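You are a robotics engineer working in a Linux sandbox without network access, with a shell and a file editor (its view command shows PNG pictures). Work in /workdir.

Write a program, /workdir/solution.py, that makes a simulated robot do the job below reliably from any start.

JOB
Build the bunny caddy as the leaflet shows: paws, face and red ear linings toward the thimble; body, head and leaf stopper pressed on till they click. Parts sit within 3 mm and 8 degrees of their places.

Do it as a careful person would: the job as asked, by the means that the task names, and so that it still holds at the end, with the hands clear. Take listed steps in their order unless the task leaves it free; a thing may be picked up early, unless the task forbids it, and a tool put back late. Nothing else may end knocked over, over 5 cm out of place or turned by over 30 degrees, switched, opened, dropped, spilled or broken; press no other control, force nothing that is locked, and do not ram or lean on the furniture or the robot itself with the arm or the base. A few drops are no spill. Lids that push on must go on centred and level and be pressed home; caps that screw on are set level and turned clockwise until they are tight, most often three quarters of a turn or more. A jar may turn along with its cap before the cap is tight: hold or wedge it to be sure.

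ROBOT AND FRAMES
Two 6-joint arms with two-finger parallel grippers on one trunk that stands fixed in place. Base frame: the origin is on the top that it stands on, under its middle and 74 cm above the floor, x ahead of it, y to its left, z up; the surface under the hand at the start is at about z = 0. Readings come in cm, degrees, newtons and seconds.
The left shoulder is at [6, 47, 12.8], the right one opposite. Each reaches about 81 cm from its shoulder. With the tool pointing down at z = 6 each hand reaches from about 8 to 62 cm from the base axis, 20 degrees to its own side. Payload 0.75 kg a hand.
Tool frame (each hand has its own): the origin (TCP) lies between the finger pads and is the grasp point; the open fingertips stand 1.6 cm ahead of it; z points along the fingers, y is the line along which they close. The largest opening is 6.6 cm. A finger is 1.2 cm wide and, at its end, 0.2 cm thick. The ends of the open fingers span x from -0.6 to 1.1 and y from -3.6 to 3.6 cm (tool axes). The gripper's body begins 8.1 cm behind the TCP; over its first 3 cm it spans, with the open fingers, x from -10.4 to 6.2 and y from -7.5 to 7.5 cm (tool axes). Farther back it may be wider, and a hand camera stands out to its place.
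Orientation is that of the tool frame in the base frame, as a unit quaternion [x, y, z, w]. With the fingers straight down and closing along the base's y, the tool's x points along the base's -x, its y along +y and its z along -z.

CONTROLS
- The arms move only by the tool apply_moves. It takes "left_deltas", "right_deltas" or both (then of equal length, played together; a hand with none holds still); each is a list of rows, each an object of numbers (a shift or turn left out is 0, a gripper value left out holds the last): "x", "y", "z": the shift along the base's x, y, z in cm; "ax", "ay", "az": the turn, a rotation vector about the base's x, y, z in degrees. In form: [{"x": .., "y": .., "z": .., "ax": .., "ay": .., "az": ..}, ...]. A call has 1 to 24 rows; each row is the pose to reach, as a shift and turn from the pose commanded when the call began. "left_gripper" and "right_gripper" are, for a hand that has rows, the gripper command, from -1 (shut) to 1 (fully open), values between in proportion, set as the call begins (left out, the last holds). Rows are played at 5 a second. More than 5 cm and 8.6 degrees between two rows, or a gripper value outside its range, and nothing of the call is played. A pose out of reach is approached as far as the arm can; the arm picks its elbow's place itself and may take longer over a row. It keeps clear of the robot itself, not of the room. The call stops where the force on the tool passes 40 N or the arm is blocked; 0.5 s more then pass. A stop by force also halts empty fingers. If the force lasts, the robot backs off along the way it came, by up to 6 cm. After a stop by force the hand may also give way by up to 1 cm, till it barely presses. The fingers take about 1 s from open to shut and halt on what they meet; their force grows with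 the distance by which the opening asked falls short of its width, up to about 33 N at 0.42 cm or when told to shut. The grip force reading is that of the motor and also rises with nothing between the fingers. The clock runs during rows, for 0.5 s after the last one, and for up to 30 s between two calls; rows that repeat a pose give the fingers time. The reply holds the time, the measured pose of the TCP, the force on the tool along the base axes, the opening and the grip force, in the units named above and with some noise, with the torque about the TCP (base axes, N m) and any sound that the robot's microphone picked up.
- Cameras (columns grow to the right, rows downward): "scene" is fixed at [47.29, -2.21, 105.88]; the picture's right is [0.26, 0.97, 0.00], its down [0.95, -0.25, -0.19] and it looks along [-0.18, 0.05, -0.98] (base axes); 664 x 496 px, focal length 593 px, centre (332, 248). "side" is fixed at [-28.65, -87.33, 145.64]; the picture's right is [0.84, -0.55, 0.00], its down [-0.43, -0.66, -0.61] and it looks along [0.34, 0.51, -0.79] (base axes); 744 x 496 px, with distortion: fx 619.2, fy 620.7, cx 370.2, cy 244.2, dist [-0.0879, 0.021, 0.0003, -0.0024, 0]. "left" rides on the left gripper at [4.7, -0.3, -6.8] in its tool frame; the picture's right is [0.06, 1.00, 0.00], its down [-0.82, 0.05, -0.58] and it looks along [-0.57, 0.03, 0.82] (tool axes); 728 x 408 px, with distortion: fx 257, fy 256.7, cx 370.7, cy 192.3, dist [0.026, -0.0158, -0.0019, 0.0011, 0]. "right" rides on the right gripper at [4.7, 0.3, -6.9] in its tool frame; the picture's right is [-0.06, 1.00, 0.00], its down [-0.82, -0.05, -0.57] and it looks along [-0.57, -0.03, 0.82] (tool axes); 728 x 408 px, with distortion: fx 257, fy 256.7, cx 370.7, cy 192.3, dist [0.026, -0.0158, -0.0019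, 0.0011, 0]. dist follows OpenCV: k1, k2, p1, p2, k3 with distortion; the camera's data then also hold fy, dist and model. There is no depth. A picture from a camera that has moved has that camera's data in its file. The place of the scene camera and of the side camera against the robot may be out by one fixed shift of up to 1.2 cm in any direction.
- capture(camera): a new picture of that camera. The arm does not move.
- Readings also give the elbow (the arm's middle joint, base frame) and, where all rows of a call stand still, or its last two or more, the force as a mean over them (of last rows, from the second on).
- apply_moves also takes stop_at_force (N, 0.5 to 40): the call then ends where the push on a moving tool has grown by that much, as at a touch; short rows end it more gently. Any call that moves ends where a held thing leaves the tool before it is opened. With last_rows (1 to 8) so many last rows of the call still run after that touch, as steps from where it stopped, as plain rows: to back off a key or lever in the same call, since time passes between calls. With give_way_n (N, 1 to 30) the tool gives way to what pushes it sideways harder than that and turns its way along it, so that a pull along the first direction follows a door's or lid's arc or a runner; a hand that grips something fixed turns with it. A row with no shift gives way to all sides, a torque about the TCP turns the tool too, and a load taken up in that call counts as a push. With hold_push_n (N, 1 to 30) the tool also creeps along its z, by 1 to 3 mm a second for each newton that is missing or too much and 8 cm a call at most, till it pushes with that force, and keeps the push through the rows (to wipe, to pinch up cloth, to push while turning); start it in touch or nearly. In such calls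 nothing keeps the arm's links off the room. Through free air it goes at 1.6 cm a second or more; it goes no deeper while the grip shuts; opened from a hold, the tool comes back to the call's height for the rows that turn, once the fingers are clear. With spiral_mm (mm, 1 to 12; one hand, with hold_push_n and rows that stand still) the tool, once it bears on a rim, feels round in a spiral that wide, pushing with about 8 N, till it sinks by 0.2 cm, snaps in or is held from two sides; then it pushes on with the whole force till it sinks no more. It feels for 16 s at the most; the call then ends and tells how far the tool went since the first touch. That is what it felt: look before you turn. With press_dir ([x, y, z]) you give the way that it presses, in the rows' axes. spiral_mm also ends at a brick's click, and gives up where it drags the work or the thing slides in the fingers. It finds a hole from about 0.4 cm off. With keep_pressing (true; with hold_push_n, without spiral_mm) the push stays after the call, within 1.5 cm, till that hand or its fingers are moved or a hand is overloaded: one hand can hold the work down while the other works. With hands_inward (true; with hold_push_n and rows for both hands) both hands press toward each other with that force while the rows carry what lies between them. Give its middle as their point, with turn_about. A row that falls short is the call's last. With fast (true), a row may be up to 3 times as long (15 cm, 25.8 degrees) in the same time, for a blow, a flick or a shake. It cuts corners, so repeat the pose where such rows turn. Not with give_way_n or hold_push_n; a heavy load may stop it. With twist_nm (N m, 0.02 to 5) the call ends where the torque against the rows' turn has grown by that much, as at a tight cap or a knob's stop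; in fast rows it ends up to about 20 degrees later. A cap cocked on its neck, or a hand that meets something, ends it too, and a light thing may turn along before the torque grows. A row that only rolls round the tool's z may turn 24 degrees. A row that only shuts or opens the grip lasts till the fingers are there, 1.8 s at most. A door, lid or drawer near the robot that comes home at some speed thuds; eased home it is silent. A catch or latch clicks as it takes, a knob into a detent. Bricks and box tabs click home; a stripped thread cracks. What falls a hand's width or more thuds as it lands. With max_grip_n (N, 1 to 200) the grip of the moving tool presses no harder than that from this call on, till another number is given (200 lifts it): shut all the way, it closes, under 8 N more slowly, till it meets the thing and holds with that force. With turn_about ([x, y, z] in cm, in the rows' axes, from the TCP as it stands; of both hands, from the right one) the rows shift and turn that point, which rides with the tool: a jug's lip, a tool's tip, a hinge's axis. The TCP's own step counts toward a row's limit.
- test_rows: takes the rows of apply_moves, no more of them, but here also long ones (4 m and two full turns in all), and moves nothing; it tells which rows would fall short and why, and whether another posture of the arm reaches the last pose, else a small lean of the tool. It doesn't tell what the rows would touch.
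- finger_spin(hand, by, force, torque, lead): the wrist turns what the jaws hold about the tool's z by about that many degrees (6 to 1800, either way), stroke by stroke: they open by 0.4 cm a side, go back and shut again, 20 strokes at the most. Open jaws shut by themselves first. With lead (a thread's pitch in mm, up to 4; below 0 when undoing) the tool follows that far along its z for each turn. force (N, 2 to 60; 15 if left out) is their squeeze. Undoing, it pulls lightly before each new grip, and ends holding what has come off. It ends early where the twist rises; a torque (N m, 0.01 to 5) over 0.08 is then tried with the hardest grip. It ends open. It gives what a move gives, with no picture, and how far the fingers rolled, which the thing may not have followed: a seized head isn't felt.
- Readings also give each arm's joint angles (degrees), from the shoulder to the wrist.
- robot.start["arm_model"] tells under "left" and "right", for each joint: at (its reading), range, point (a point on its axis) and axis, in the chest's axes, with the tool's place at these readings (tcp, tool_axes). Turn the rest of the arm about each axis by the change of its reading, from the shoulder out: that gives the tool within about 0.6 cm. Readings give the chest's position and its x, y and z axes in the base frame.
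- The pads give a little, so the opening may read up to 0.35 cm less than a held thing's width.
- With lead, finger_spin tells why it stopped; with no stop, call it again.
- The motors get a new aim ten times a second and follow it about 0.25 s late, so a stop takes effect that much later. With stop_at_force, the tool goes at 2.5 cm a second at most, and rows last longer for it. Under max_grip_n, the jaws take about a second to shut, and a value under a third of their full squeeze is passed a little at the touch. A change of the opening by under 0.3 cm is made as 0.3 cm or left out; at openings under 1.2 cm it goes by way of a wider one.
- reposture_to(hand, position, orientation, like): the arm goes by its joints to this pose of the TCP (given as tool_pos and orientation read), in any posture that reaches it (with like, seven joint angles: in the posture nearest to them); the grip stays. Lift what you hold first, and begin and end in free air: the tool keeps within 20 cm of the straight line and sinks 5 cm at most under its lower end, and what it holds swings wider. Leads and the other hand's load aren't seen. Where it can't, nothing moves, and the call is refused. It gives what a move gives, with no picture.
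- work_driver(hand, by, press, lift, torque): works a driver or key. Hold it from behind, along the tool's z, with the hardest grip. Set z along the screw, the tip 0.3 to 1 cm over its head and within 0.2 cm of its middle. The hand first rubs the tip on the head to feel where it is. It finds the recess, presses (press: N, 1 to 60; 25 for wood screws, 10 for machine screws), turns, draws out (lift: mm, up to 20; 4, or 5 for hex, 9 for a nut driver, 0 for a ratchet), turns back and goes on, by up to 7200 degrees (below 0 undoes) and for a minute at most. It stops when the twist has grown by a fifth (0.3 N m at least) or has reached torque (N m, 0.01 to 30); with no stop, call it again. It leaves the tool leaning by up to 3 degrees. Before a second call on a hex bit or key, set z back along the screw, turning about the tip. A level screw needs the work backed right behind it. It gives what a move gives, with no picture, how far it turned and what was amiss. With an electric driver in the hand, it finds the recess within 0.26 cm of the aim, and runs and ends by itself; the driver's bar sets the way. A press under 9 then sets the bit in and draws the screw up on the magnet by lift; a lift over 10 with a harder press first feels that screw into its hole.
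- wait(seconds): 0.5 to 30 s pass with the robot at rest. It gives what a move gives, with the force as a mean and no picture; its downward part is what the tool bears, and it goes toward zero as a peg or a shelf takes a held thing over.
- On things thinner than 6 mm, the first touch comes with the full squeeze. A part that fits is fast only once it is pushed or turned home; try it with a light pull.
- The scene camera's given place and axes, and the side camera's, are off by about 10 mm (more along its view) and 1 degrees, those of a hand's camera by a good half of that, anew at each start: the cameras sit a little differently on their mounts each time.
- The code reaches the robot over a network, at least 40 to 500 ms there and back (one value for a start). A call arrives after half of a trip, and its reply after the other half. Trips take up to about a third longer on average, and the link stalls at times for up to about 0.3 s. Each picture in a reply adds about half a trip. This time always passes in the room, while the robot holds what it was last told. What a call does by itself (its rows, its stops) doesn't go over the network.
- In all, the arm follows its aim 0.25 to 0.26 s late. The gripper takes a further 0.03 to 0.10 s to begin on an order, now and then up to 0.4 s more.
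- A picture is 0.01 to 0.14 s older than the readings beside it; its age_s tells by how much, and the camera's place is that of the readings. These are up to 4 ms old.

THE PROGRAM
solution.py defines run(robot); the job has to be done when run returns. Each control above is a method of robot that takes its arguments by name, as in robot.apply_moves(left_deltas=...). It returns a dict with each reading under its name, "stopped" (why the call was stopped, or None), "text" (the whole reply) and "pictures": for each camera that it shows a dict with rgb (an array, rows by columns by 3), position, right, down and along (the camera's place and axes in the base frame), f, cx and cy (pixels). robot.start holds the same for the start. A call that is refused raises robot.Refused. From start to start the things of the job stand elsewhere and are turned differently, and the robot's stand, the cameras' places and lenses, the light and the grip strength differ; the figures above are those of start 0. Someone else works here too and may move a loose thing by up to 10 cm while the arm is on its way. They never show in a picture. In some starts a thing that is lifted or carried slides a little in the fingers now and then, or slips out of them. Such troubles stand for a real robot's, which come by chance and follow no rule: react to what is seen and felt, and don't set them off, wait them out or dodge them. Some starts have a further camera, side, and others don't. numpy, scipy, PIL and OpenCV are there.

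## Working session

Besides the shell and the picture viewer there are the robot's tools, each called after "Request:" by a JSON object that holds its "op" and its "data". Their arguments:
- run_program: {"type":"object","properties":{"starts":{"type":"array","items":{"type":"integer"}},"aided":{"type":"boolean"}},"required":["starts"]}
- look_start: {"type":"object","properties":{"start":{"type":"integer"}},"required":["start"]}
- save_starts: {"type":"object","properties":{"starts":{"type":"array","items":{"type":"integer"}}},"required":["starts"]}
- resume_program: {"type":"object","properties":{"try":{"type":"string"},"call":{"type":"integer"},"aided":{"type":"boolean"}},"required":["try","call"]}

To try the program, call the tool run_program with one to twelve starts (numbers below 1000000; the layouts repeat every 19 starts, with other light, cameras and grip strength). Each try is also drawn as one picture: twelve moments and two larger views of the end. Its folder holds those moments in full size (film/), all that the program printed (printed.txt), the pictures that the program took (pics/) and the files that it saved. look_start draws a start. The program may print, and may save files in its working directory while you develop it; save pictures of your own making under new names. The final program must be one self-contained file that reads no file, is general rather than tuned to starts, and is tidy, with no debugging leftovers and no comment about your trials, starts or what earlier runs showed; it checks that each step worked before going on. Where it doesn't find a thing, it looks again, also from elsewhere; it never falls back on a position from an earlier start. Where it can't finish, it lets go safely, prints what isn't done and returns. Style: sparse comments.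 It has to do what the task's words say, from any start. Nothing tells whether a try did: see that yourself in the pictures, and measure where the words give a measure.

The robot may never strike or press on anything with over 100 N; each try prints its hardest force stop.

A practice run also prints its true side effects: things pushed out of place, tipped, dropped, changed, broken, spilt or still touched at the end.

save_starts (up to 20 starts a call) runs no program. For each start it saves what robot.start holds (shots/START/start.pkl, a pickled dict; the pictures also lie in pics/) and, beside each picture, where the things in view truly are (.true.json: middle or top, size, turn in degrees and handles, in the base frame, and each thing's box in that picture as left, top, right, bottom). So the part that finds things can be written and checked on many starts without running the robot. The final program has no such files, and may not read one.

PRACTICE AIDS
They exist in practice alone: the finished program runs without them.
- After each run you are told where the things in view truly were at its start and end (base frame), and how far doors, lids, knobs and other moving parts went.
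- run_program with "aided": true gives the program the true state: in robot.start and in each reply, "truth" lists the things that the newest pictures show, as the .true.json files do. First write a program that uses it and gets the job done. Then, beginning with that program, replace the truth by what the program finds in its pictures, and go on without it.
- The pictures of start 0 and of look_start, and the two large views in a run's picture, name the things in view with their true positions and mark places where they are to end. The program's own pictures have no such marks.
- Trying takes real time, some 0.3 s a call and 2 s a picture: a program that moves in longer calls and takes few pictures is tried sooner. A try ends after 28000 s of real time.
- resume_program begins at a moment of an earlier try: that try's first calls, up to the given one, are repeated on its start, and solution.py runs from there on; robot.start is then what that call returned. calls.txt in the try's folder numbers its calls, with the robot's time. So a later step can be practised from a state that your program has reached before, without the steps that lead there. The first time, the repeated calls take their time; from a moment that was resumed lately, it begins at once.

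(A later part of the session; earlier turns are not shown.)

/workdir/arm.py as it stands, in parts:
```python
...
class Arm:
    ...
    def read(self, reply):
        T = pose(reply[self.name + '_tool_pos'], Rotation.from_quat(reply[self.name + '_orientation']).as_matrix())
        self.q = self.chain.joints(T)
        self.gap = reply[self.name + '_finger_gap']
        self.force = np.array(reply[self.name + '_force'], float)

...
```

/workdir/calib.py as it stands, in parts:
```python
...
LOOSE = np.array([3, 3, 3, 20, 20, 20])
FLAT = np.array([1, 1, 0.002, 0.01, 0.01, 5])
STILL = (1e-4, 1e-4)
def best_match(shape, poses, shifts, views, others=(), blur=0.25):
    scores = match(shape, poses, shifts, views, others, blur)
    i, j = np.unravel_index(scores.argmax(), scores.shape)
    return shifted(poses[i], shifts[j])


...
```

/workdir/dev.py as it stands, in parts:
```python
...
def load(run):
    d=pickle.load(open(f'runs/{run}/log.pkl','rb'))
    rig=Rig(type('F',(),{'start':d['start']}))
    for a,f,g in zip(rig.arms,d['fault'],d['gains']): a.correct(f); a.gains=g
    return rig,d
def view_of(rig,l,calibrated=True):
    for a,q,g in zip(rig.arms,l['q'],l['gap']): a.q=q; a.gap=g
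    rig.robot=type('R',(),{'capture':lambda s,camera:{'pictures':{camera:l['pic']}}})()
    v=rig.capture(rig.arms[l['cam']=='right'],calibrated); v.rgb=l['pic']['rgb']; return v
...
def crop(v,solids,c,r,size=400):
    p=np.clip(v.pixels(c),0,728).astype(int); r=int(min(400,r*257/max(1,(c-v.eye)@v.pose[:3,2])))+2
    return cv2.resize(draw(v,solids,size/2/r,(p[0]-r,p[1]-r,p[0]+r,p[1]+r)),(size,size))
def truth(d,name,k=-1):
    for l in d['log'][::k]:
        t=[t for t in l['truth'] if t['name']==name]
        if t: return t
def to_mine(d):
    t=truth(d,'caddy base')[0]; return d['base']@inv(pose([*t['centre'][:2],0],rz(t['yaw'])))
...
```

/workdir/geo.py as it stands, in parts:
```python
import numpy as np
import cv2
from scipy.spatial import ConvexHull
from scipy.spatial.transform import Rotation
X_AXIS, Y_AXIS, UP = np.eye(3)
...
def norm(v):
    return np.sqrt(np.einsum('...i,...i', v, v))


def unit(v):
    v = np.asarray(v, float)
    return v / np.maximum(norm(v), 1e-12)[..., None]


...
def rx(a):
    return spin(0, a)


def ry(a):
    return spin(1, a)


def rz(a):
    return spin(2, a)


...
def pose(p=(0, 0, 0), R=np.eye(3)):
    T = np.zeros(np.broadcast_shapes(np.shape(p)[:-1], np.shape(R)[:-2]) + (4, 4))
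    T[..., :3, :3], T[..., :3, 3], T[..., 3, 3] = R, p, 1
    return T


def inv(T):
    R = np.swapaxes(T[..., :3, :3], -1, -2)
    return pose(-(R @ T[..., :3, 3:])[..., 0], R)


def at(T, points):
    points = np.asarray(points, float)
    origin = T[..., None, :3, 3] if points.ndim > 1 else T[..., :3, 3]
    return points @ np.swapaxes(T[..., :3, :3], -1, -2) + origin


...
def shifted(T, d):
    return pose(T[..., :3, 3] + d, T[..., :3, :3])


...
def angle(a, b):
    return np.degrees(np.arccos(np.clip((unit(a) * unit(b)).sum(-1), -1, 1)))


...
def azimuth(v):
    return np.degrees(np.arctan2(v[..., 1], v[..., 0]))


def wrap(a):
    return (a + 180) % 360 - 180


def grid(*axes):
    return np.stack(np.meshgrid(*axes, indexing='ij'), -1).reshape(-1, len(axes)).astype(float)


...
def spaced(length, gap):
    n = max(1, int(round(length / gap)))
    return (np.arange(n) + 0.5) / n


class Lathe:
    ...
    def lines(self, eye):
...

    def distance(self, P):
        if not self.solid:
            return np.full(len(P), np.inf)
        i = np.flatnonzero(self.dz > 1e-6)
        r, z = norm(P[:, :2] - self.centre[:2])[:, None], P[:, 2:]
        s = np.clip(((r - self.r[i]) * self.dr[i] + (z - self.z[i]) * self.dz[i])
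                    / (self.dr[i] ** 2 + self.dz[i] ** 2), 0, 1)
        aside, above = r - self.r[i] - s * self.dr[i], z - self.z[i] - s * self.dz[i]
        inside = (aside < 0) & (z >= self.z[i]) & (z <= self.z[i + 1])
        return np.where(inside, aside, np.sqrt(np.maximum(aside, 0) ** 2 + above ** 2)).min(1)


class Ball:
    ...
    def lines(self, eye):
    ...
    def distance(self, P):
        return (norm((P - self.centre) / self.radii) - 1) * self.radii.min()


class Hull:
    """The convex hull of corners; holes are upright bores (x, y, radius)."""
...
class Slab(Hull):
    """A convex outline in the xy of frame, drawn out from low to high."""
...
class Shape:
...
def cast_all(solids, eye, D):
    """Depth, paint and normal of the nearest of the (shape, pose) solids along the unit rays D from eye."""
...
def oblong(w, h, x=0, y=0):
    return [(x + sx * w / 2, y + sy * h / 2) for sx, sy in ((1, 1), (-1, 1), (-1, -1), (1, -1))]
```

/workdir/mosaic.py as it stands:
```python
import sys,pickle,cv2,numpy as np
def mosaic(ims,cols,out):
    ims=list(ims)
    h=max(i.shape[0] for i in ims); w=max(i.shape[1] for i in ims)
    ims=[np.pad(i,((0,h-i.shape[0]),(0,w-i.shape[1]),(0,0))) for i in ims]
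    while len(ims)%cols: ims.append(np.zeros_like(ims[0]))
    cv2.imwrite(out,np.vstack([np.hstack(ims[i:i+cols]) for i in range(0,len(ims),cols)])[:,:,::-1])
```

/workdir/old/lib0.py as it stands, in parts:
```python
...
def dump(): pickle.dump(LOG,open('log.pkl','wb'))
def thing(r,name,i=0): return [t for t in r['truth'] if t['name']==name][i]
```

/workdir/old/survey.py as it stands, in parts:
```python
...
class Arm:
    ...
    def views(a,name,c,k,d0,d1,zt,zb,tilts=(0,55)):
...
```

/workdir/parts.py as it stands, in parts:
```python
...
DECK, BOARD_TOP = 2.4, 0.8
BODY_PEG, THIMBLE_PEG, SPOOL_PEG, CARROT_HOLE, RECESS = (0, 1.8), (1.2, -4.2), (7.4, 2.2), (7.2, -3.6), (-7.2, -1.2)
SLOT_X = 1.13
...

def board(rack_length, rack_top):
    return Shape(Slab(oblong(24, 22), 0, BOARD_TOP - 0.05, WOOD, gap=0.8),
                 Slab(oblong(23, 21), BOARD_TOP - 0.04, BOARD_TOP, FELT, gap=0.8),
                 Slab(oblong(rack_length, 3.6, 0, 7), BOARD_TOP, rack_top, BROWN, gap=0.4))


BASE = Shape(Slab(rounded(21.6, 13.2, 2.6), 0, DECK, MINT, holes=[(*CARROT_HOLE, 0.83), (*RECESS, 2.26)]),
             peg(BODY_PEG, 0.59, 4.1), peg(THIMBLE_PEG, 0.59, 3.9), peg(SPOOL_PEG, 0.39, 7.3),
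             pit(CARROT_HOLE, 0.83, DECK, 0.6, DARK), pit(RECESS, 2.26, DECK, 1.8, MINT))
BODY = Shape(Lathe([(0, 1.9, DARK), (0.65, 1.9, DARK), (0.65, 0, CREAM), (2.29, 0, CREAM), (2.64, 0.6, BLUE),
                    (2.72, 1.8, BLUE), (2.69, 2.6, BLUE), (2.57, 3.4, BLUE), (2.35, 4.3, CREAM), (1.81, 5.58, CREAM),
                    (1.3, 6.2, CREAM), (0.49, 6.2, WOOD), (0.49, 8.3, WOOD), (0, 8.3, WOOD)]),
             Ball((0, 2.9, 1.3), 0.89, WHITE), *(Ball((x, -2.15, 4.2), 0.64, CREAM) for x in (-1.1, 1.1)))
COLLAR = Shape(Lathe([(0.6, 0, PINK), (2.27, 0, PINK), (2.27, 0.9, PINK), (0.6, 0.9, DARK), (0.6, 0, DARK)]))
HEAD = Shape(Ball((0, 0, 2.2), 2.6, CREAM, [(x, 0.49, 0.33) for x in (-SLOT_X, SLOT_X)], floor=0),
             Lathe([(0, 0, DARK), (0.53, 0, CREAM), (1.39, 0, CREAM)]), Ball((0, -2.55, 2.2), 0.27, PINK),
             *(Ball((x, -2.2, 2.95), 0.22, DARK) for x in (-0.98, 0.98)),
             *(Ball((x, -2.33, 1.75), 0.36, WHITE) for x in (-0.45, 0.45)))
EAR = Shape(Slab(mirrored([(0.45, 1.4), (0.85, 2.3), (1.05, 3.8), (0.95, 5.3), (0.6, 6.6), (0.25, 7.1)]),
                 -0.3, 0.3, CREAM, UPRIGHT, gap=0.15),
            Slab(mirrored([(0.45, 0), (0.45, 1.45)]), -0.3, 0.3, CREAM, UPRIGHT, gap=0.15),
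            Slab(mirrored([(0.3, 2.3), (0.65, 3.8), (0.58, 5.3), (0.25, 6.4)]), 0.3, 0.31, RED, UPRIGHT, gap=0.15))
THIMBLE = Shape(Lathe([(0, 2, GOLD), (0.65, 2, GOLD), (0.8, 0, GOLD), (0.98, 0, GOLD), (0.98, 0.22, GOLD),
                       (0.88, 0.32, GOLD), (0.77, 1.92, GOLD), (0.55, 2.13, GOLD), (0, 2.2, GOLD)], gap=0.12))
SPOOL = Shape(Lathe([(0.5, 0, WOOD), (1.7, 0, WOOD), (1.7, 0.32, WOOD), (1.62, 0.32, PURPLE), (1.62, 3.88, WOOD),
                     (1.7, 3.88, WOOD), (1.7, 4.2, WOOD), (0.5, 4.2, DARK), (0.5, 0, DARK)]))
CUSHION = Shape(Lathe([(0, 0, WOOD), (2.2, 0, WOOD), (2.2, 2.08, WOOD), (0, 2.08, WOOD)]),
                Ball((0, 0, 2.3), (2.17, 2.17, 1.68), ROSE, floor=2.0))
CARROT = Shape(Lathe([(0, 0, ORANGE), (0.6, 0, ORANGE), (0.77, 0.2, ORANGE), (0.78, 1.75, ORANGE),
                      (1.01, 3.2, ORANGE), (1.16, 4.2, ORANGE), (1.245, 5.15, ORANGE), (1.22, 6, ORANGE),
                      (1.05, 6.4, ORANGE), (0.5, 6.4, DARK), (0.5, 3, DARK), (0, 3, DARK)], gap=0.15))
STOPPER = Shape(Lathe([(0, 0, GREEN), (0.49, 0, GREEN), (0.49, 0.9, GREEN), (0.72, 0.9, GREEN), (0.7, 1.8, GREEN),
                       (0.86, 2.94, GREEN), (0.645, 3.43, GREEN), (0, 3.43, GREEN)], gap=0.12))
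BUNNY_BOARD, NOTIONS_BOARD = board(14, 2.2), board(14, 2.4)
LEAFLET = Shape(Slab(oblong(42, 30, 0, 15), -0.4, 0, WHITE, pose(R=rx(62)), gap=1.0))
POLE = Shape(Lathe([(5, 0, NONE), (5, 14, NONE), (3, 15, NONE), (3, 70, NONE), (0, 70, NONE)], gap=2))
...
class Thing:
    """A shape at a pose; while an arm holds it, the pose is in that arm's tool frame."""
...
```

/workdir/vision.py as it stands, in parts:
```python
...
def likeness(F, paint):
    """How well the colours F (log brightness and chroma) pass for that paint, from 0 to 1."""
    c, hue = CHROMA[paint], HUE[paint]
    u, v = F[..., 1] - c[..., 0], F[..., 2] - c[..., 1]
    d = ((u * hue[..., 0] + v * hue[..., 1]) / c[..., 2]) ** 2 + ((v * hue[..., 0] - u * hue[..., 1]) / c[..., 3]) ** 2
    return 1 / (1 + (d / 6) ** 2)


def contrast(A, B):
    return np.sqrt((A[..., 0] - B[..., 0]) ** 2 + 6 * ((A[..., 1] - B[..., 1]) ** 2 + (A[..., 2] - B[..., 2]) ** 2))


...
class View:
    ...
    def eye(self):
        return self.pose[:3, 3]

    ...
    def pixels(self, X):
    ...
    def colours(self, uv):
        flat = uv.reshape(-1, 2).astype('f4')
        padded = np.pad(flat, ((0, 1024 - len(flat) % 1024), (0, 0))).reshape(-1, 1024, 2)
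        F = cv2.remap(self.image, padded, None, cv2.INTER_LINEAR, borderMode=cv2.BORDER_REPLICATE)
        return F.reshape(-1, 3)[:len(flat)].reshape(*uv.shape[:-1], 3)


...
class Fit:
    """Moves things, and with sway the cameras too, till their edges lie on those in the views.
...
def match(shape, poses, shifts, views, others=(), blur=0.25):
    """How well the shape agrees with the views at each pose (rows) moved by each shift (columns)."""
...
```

View /workdir/view/a.png

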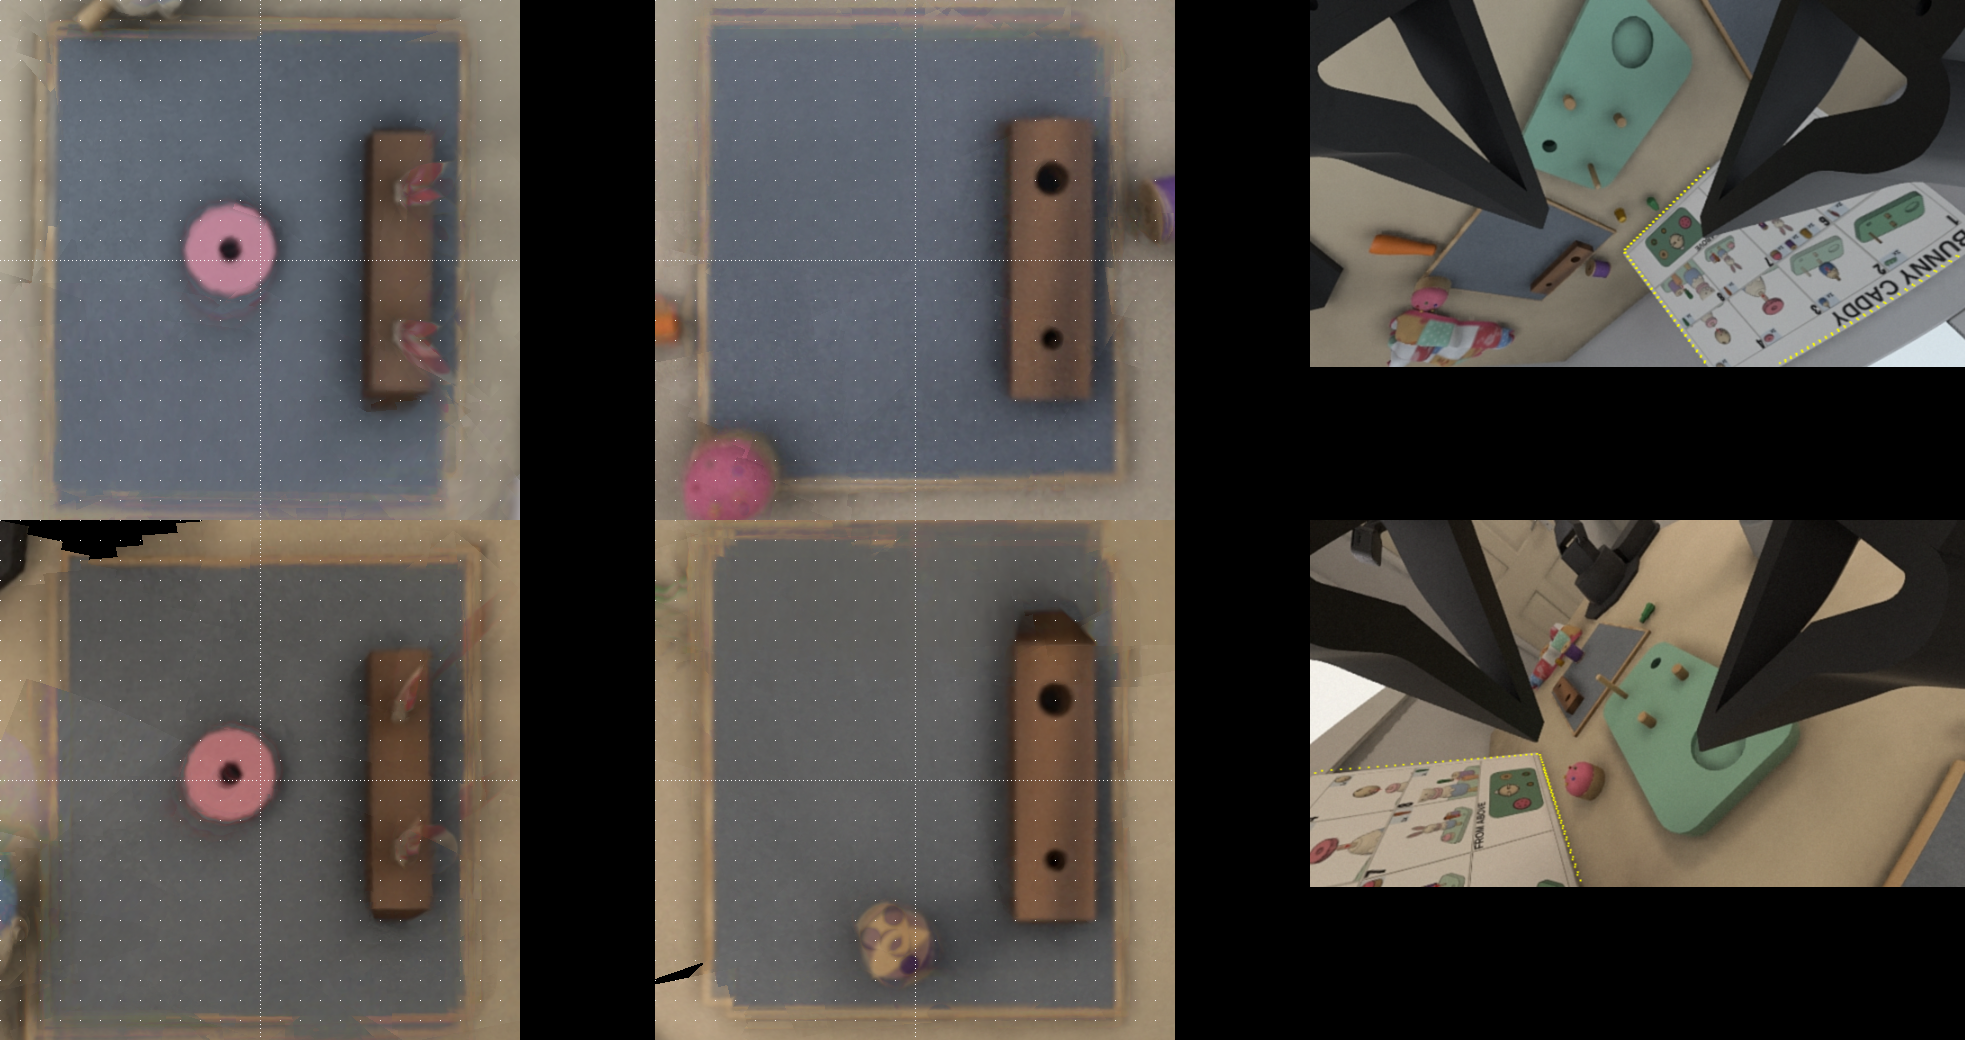

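```bash
cd /workdir && python - <<'E'
s=open('parts.py').read()
s=s.replace("def board(rack_length, rack_top):","def board(length, width, top):").replace("oblong(rack_length, 3.6, 0, 7), BOARD_TOP, rack_top,","oblong(length, width, 0, 7), BOARD_TOP, top,")
s=s.replace("board(14, 2.2), board(14, 2.4)","board(13, 3, 2.2), board(14, 4, 2.4)")
s=s.replace("LEAFLET = Shape(Slab(oblong(42, 30, 0, 15), -0.4, 0, WHITE, pose(R=rx(62)), gap=1.0))","LEAFLET = Shape(Slab(oblong(42, 30, 0, 15), -0.04, 0, WHITE, pose(R=rx(62)), gap=1.0),\n                Hull([(x, y, z) for x in (-20.5, 20.5) for y, z in ((0.5, 0), (14.3, 26), (19.3, 0))]))")
s+='''

def rests(*tilts, rolls=(0,), step=20):
    """Rotations for these tilts of a part's axis, all the way round."""
    return [rz(a) @ ry(tilt) @ rz(roll) for tilt in tilts for roll in rolls
            for a in (range(0, 360, step) if tilt % 180 else [0])]


class Part(Thing):
    """paint shows most at the height blob; rests are the ways it may lie."""

    def __init__(self, name, shape, paint, blob, rests, faced=False):
        super().__init__(name, shape)
        self.paint, self.blob, self.rests, self.faced = paint, UP * blob, rests, faced


def kit():
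    return [Part('body', BODY, BLUE, 2.4, rests(101.5, rolls=(-38, -142), step=15) + rests(0, rolls=range(0, 360, 30)), True),
            Part('collar', COLLAR, PINK, 0.6, rests(0)),
            Part('head', HEAD, CREAM, 2.2, rests(0), True),
            *(Part(side + ' ear', EAR, RED, 4.2, rests(90, rolls=(90, -90), step=15), True) for side in ('right', 'left')),
            Part('thimble', THIMBLE, GOLD, 1.1, rests(0, 96, 180, step=30)),
            Part('spool', SPOOL, PURPLE, 2.1, rests(0) + rests(90)[:9]),
            Part('pincushion', CUSHION, ROSE, 2.8, rests(0, 90, 135, 180, step=30)),
            Part('carrot', CARROT, ORANGE, 3.6, rests(0, 84, 180, step=15)),
            Part('stopper', STOPPER, GREEN, 2, rests(0, 85, 180))]
'''
open('parts.py','w').write(s)
s=open('geo.py').read()
s=s.replace("""    def distance(self, P):
        return np.min([piece.distance(P) for piece in self.pieces], 0)
""","""    def distance(self, P):
        return np.min([piece.distance(P) for piece in self.pieces], 0)

    @cached_property
    def cloud(self):
        \"\"\"Points on its outside.\"\"\"
        points = np.vstack([self.lines(100 * eye)[0] for eye in grid(*[(-1, 0.1, 1)] * 3)])
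        points = points[np.isfinite(points[:, 0])]
        points = points[points[:, 2] > -0.05]
        return points[ConvexHull(points).vertices]
""")
s=s.replace("import numpy as np\nimport cv2\n","from functools import cached_property\n\nimport cv2\nimport numpy as np\nfrom scipy.ndimage import gaussian_filter, maximum_filter\n")
open('geo.py','w').write(s)
E
cat > find.py <<'E'
from calib import *


# ---------------------------------------------------------------- finding things

class Mosaic:
    """What several views show above a patch of the table."""

    STEP = 0.5

    def __init__(self, views, solids=(), low=(-6, -66), high=(68, 66)):
        self.views, self.solids, self.low = views, solids, np.array(low, float)
        self.xs, self.ys = (np.arange(a, b, self.STEP) for a, b in zip(low, high))
        self.layers = {}

    def layer(self, z):
        """For each view: the cells it shows at height z, their pixels, colours and weights."""
        if z not in self.layers:
            X = grid(self.xs, self.ys, [z])
            self.layers[z] = []
            for view in self.views:
                cells = np.flatnonzero(norm(X - view.eye) < min(55, 3 * view.eye[2]))
                cells = cells[view.shows(X[cells])]
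                rays = X[cells] - view.eye
                cells = cells[cast_all(self.solids, view.eye, unit(rays))[0] > norm(rays) - 2]
                uv = view.pixels(X[cells])
                self.layers[z].append((view, cells, X[cells], view.colours(uv), 25 / np.maximum(norm(X[cells] - view.eye), 20)))
        return self.layers[z]

    def mean(self, z, judge):
        total, weight = np.zeros((2, len(self.xs) * len(self.ys)))
        for view, cells, X, F, w in self.layer(z):
            total[cells] += w * judge(view, X, F)
            weight[cells] += w
        return (total / (weight + 0.4)).reshape(len(self.xs), -1)

    def votes(self, paint, z):
        return self.mean(z, lambda view, X, F: likeness(F, paint))

    def ball_votes(self, radius, z):
        def ringed(view, X, F):
            score = np.zeros(len(X))
            cream = likeness(F, CREAM) > 0.3
            X = X[cream, None]
            u = unit(np.cross(X - view.eye, view.pose[:3, 1] + 0.01))
            v = unit(np.cross(X - view.eye, u))
            a = 2 * np.pi * spaced(12, 1)[:, None]
            ring = u * np.cos(a) + v * np.sin(a)
            A, B = (view.colours(view.pixels(X + r * ring)) for r in (radius - 0.4, radius + 0.5))
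            edge = np.clip((contrast(A, B) - 0.03) / 0.12, 0, 1) * likeness(A, CREAM)
            score[cream] = np.sqrt(edge * np.roll(edge, 6, 1)).mean(1)
            return score

        return self.mean(z, ringed)

    def peaks(self, votes, size, least, most):
        blob = gaussian_filter(votes, 0.35 * size / self.STEP) - 0.7 * gaussian_filter(votes, 1.6 * size / self.STEP)
        i, j = np.nonzero((blob == maximum_filter(blob, 7)) & (blob > least))
        order = np.argsort(-blob[i, j])[:most]
        return np.c_[self.xs[i], self.ys[j]][order]

    def plan(self, probes, yaws, z):
        """The score and pose at which probes (paint, weight, points) agree best with the table, best first."""
        maps = [self.votes(paint, z).astype('f4') for paint, _, _ in probes]
        best, turned = np.full(maps[0].shape, -9.0), np.zeros(maps[0].shape)
        for yaw in yaws:
            score = 0
            for votes, (_, weight, points) in zip(maps, probes):
                cells = np.rint(np.array(points) @ rz(yaw)[:2, :2].T / self.STEP).astype(int) + 55
                kernel = np.zeros((111, 111), 'f4')
                np.add.at(kernel, tuple(cells.T), weight / len(cells))
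                score = score + cv2.filter2D(votes, -1, kernel, borderType=cv2.BORDER_CONSTANT)
            turned, best = np.where(score > best, yaw, turned), np.maximum(score, best)
        i, j = np.nonzero(best == maximum_filter(best, 31))
        return [pose([self.xs[i[k]], self.ys[j[k]], 0], rz(turned[i[k], j[k]])) for k in np.argsort(-best[i, j])]


def frame(w, h, n=9):
    s = np.linspace(-0.5, 0.5, n)
    return np.vstack([grid(s * w, [-h / 2, h / 2]), grid([-w / 2, w / 2], s * h)])


BASE_PLAN = [(MINT, 1, frame(19, 11)), (MINT, -1, frame(23.5, 15)), (MINT, -0.3, [CARROT_HOLE, THIMBLE_PEG, BODY_PEG])]
BOARD_PLAN = [(FELT, 1, frame(21.5, 19.5)), (FELT, -1, frame(25, 23)), (FELT, -0.5, frame(11, 1.5) + [0, 7]),
              (BROWN, 0.5, frame(11, 1.5) + [0, 7])]
LEAFLET_PLAN = [(WHITE, 1, grid(np.arange(-20, 21, 2), [0.7, 1.5])), (WHITE, -1, grid(np.arange(-20, 21, 2), [-0.7, -2])),
                (WHITE, -0.3, grid([-22, 22], [0.7, 1.5]))]


def nearest_views(views, point, solids, most):
    def shows(view):
        rays = point + grid(*[(-0.7, 0.7)] * 3) - view.eye
        return (view.shows(rays + view.eye) & (cast_all(solids, view.eye, unit(rays))[0] > norm(rays) - 2.5)).mean() > 0.6

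    return sorted(filter(shows, views), key=lambda view: norm(view.eye - point))[:most]


def fit_flat(thing, guesses, views, others=()):
    """Puts a thing that lies flat at the best of the guesses, refined; tells the score."""
    found = []
    for thing.pose in guesses:
        seen = sorted(views, key=lambda view: -view.shows(at(thing.pose, thing.shape.cloud)).mean()
                      / norm(view.eye - at(thing.pose, thing.shape.middle)))[:5]
        score = Fit({thing: FLAT}, seen, others, (10, 7, 4, 3, 2), STILL).score[thing]
        found.append((score, thing.pose))
    score, thing.pose = max(found, key=lambda pair: pair[0])
    return score


HEAD_MARKS = np.array([(-SLOT_X, 0, 2.33), (SLOT_X, 0, 2.33), (-0.98, -2.33, 0.78), (0.98, -2.33, 0.78), (0, 0, -2.2),
                       (0, -2.75, 0)])


def head_turns(centre, views, solids, rotations):
    """The rotations, best first, by how well the head's slots, eyes, hole and nose then match the views."""
    out = HEAD_MARKS @ np.swapaxes(rotations, 1, 2)
    score = np.zeros(len(rotations))
    for view in views:
        X = centre + out
        plain = np.median(view.colours(view.pixels(centre + grid(*[(-1.2, 0, 1.2)] * 3)))[:, 0])
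        F = view.colours(view.pixels(X))
        there = np.clip((plain - F[..., 0] - 0.25) / 0.45, 0, 1)
        there[:, -1] = np.clip((F[:, -1, 1] - 0.14) / 0.1, 0, 1)
        facing = np.clip((unit(out) * unit(view.eye - X)).sum(-1) * 3 - 0.3, 0, 1)
        score += ((there - 0.35) * facing * view.shows(X) * (X[..., 2] > 0.6)) @ [1.5, 1.5, 1, 1, 1.5, 1]
    return rotations[np.argsort(-score)]


def identify(part, xy, views, others, levels):
    """Puts the part in the pose near xy that fits the views best; tells the score."""
    solids = [(thing.shape, thing.pose) for thing in others]
    seen = nearest_views(views, np.r_[xy, levels[-1] + 1.5], solids, 4)
    if not seen:
        return 0
    poses = [pose(np.r_[xy - (R @ part.blob)[:2], -(part.shape.cloud @ R[2]).min()], R) for R in part.rests]
    steps = np.arange(-1.2, 1.3, 0.4)
    shifts = grid(steps, steps, levels)
    scores = match(part.shape, poses, shifts, seen[:3], solids)
    found = []
    for i in np.argsort(-scores.max(1))[:3]:
        if scores[i].max() > 0.75 * scores.max():
            part.pose = shifted(poses[i], shifts[scores[i].argmax()])
            found.append((settle_pose(part, seen, others), part.pose))
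    score, part.pose = max(found, key=lambda pair: pair[0], default=(0, None))
    return score


def settle_pose(part, views, others):
    """Refines a part's pose, trying the ways it may be turned in itself; tells the score."""
    def refined(T, reaches):
        part.pose = T
        return Fit({part: LOOSE}, views, others, reaches, STILL).score[part], part.pose

    solids = [(thing.shape, thing.pose) for thing in others]
    found = [refined(part.pose, (7, 5, 3, 2))]
    T = part.pose
    if part.shape is HEAD:
        centre = at(T, part.blob)
        for rotations in (rz(np.arange(0, 360, 3)), Rotation.random(20000, random_state=0).as_matrix()):
            R = head_turns(centre, views, solids, rotations)[0]
            found.append(refined(pose(centre - R @ part.blob, R), (4, 3, 2)))
    elif part.shape is BODY:
        rolled = [T @ pose(R=rz(a)) for a in range(0, 360, 10)]
        found.append(refined(best_match(BODY, rolled, np.zeros((1, 3)), views, solids, 0.15), (4, 3, 2)))
    score, part.pose = max(found, key=lambda pair: pair[0])
    return score


def candidates(part, mosaic):
    if part.shape is HEAD:
        return mosaic.peaks(np.maximum(mosaic.ball_votes(2.6, 2.3), mosaic.ball_votes(2.6, 3.1)), 1.2, 0.04, 10)
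    votes = np.max([mosaic.votes(part.paint, z) for z in (1.2, 2.3, 3.1, 4.5)], 0)
    return mosaic.peaks(votes, part.shape.half.min() + 0.5, 0.06, 6)


def height_at(solids, xy):
    depth = cast_all(solids, np.r_[xy, 50], -UP[None])[0][0]
    return max(0, 50 - depth)


def search(part, mosaic, others):
    """Puts the part where the mosaic's views show it best; tells the score."""
    solids = [(thing.shape, thing.pose) for thing in others]
    found = []
    for xy in candidates(part, mosaic):
        if any(isinstance(t, Part) and t.shape.distance(at(inv(t.pose), np.c_[[xy] * 3, (1.5, 3, 5)])).min() < -0.2
               for t in others):
            continue
        ground = [(t.shape, t.pose) for t in others if not isinstance(t, Part) and t.shape is not LEAFLET]
        levels = np.unique([round(height_at(ground, xy + d), 1) for d in grid(*[(-1.5, 0, 1.5)] * 2)])
        found.append((identify(part, xy, mosaic.views, others, levels[levels < 2.6] if levels[0] < 2.6 else [DECK]), part.pose))
        if found[-1][0] > 0.7:
            break
    part.found = found
    score, part.pose = max(found, key=lambda pair: pair[0], default=(0, None))
    return score
E
cat > t2.py <<'E'
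from dev import *
from find import *
TN={'body':'bunny body','collar':'bunny collar','head':'bunny head','thimble':'thimble','spool':'wooden spool','pincushion':'pincushion','carrot':'carrot needle tube','stopper':'leaf stopper'}
ims=[]; out={}
for run in sys.argv[1:]:
    rig,d=load(run); V=[view_of(rig,l) for l in d['log']]; M=to_mine(d); t0=time.time()
    base=Thing('base',BASE,d['base']); mo=Mosaic(V); things=[base]
    lf=Thing('leaflet',LEAFLET); s=fit_flat(lf,mo.plan(LEAFLET_PLAN,np.arange(-110,-69,2),0)[:1],V); t=truth(d,'leaflet')[0]
    print(run,'leaflet',round(s,2),at(inv(M)@lf.pose,[0,9.65,0])[:2]-t['centre'][:2],azimuth(lf.pose[:3,0])-t['yaw'],time.time()-t0); things.append(lf)
    for T in mo.plan(BOARD_PLAN,np.arange(0,360,4),BOARD_TOP)[:2]:
        r=[]
        for sh in(BUNNY_BOARD,NOTIONS_BOARD): b=Thing('board',sh); r.append((fit_flat(b,[T],V,things),b))
        b=max(r,key=lambda a:a[0])[1]; t=truth(d,'bunny parts board' if b.shape is BUNNY_BOARD else 'caddy notions parts board')[0]; things.append(b)
        print(' board',[round(a[0],2) for a in r],(inv(M)@b.pose)[:2,3]-t['centre'][:2],wrap(azimuth(b.pose[:3,0])-t['yaw']).round(1),time.time()-t0)
    mo=Mosaic(V,[(lf.shape,lf.pose)])
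    P={p.name:p for p in kit()}
    for n in('body','pincushion','collar','spool','carrot','stopper','thimble','head'):
        p=P[n]; t1=time.time(); s=search(p,mo,things); t=truth(d,TN[n])
        if p.pose is None: print(' ',n,'none'); continue
        T=inv(M)@p.pose; c=at(p.pose,p.shape.middle)
        print(' ',n,[round(float(a[0]),2) for a in p.found],'err',at(T,p.shape.middle)-t[0]['centre'] if t else 'unseen','tilt',angle(T[:3,2],UP).round(),t and t[0]['tilt'],'yaw',wrap(azimuth(T[:3,0])-t[0]['yaw']).round() if p.faced and t else '',round(time.time()-t1,1))
        if s>.4: things.append(p)
        v=nearest_views(V,c,[],1)
        if v: ims.append(crop(v[0],[(p.shape,p.pose)],c,p.shape.radius*1.1,230))
    out[run]=[(t.name,t.pose,t.shape is BUNNY_BOARD) for t in things]
mosaic(ims,8,'view/a.png'); pickle.dump(out,open('t2.pkl','wb'))
E
OMP_NUM_THREADS=1 python t2.py 008_start0 008_start1 008_start2
```

```text
Traceback (most recent call last):
  File "/workdir/t2.py", line 8, in <module>
    lf=Thing('leaflet',LEAFLET); s=fit_flat(lf,mo.plan(LEAFLET_PLAN,np.arange(-110,-69,2),0)[:1],V); t=truth(d,'leaflet')[0]
                                   ~~~~~~~~^^^^^^^^^^^^^^^^^^^^^^^^^^^^^^^^^^^^^^^^^^^^^^^^^^^^^^^^
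  File "/workdir/find.py", line 102, in fit_flat
    seen = sorted(views, key=lambda view: -view.shows(at(thing.pose, thing.shape.cloud)).mean()
           ~~~~~~^^^^^^^^^^^^^^^^^^^^^^^^^^^^^^^^^^^^^^^^^^^^^^^^^^^^^^^^^^^^^^^^^^^^^^^^^^^^^^
  File "/workdir/find.py", line 102, in <lambda>
    seen = sorted(views, key=lambda view: -view.shows(at(thing.pose, thing.shape.cloud)).mean()
                                                                     ^^^^^^^^^^^^^^^^^
  File "/workdir/geo.py", line 318, in cloud
    return points[ConvexHull(points).vertices]
                  ~~~~~~~~~~^^^^^^^^
  File "scipy/spatial/_qhull.pyx", line 2492, in scipy.spatial._qhull.ConvexHull.__init__
  File "scipy/spatial/_qhull.pyx", line 356, in scipy.spatial._qhull._Qhull.__init__
scipy.spatial._qhull.QhullError: QH6154 Qhull precision error: Initial simplex is flat (facet 1 is coplanar with the interior point)

While executing:  | qhull i Qt
Options selected for Qhull 2020.2.r 2020/08/31:
  run-id 433880929  incidence  Qtriangulate  _pre-merge  _zero-centrum
  _max-width 42  Error-roundoff 3.7e-14  _one-merge 2.6e-13
  _near-inside 1.3e-12  Visible-distance 7.3e-14  U-max-coplanar 7.3e-14
  Width-outside 1.5e-13  _wide-facet 4.4e-13  _maxoutside 2.9e-13

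The input to qhull appears to be less than 3 dimensional, or a
computation has overflowed.

Qhull could not construct a clearly convex simplex from points:
- p0(v4):    20    14    26
- p72(v3):   -20     0     0
- p114(v2):    21  0.23  0.44
- p42(v1):   -21    14    26

The center point is coplanar with a facet, or a vertex is coplanar
with a neighboring facet.  The maximum round off error for
computing distances is 3.7e-14.  The center point, facets and distances
to the center point are as follows:

center point        0    7.042    13.24

facet p72 p114 p42 distance= -8.9e-16
facet p0 p114 p42 distance= -8.9e-16
facet p0 p72 p42 distance= -2.7e-15
facet p0 p72 p114 distance= -8.9e-16

These points either have a maximum or minimum x-coordinate, or
they maximize the determinant for k coordinates.  Trial points
are first selected from points that maximize a coordinate.

The min and max coordinates for each dimension are:
  0:       -21        21  difference=   42
  1:         0     14.08  difference= 14.08
  2:         0     26.49  difference= 26.49

If the input should be full dimensional, you have several options that
may determine an initial simplex:
  - use 'QJ'  to joggle the input and make it full dimensional
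  - use 'QbB' to scale the points to the unit cube
  - use 'QR0' to randomly rotate the input for different maximum points
  - use 'Qs'  to search all points for the initial simplex
  - use 'En'  to specify a maximum roundoff error less than 3.7e-14.
  - trace execution with 'T3' to see the determinant for each point.

If the input is lower dimensional:
  - use 'QJ' to joggle the input and make it full dimensional
  - use 'Qbk:0Bk:0' to delete coordinate k from the input.  You should
    pick the coordinate with the least range.  The hull will have the
    correct topology.
  - determine the flat containing the points, rotate the points
    into a coordinate plane, and delete the other coordinates.
  - add one or more points to make the input full dimensional.
```

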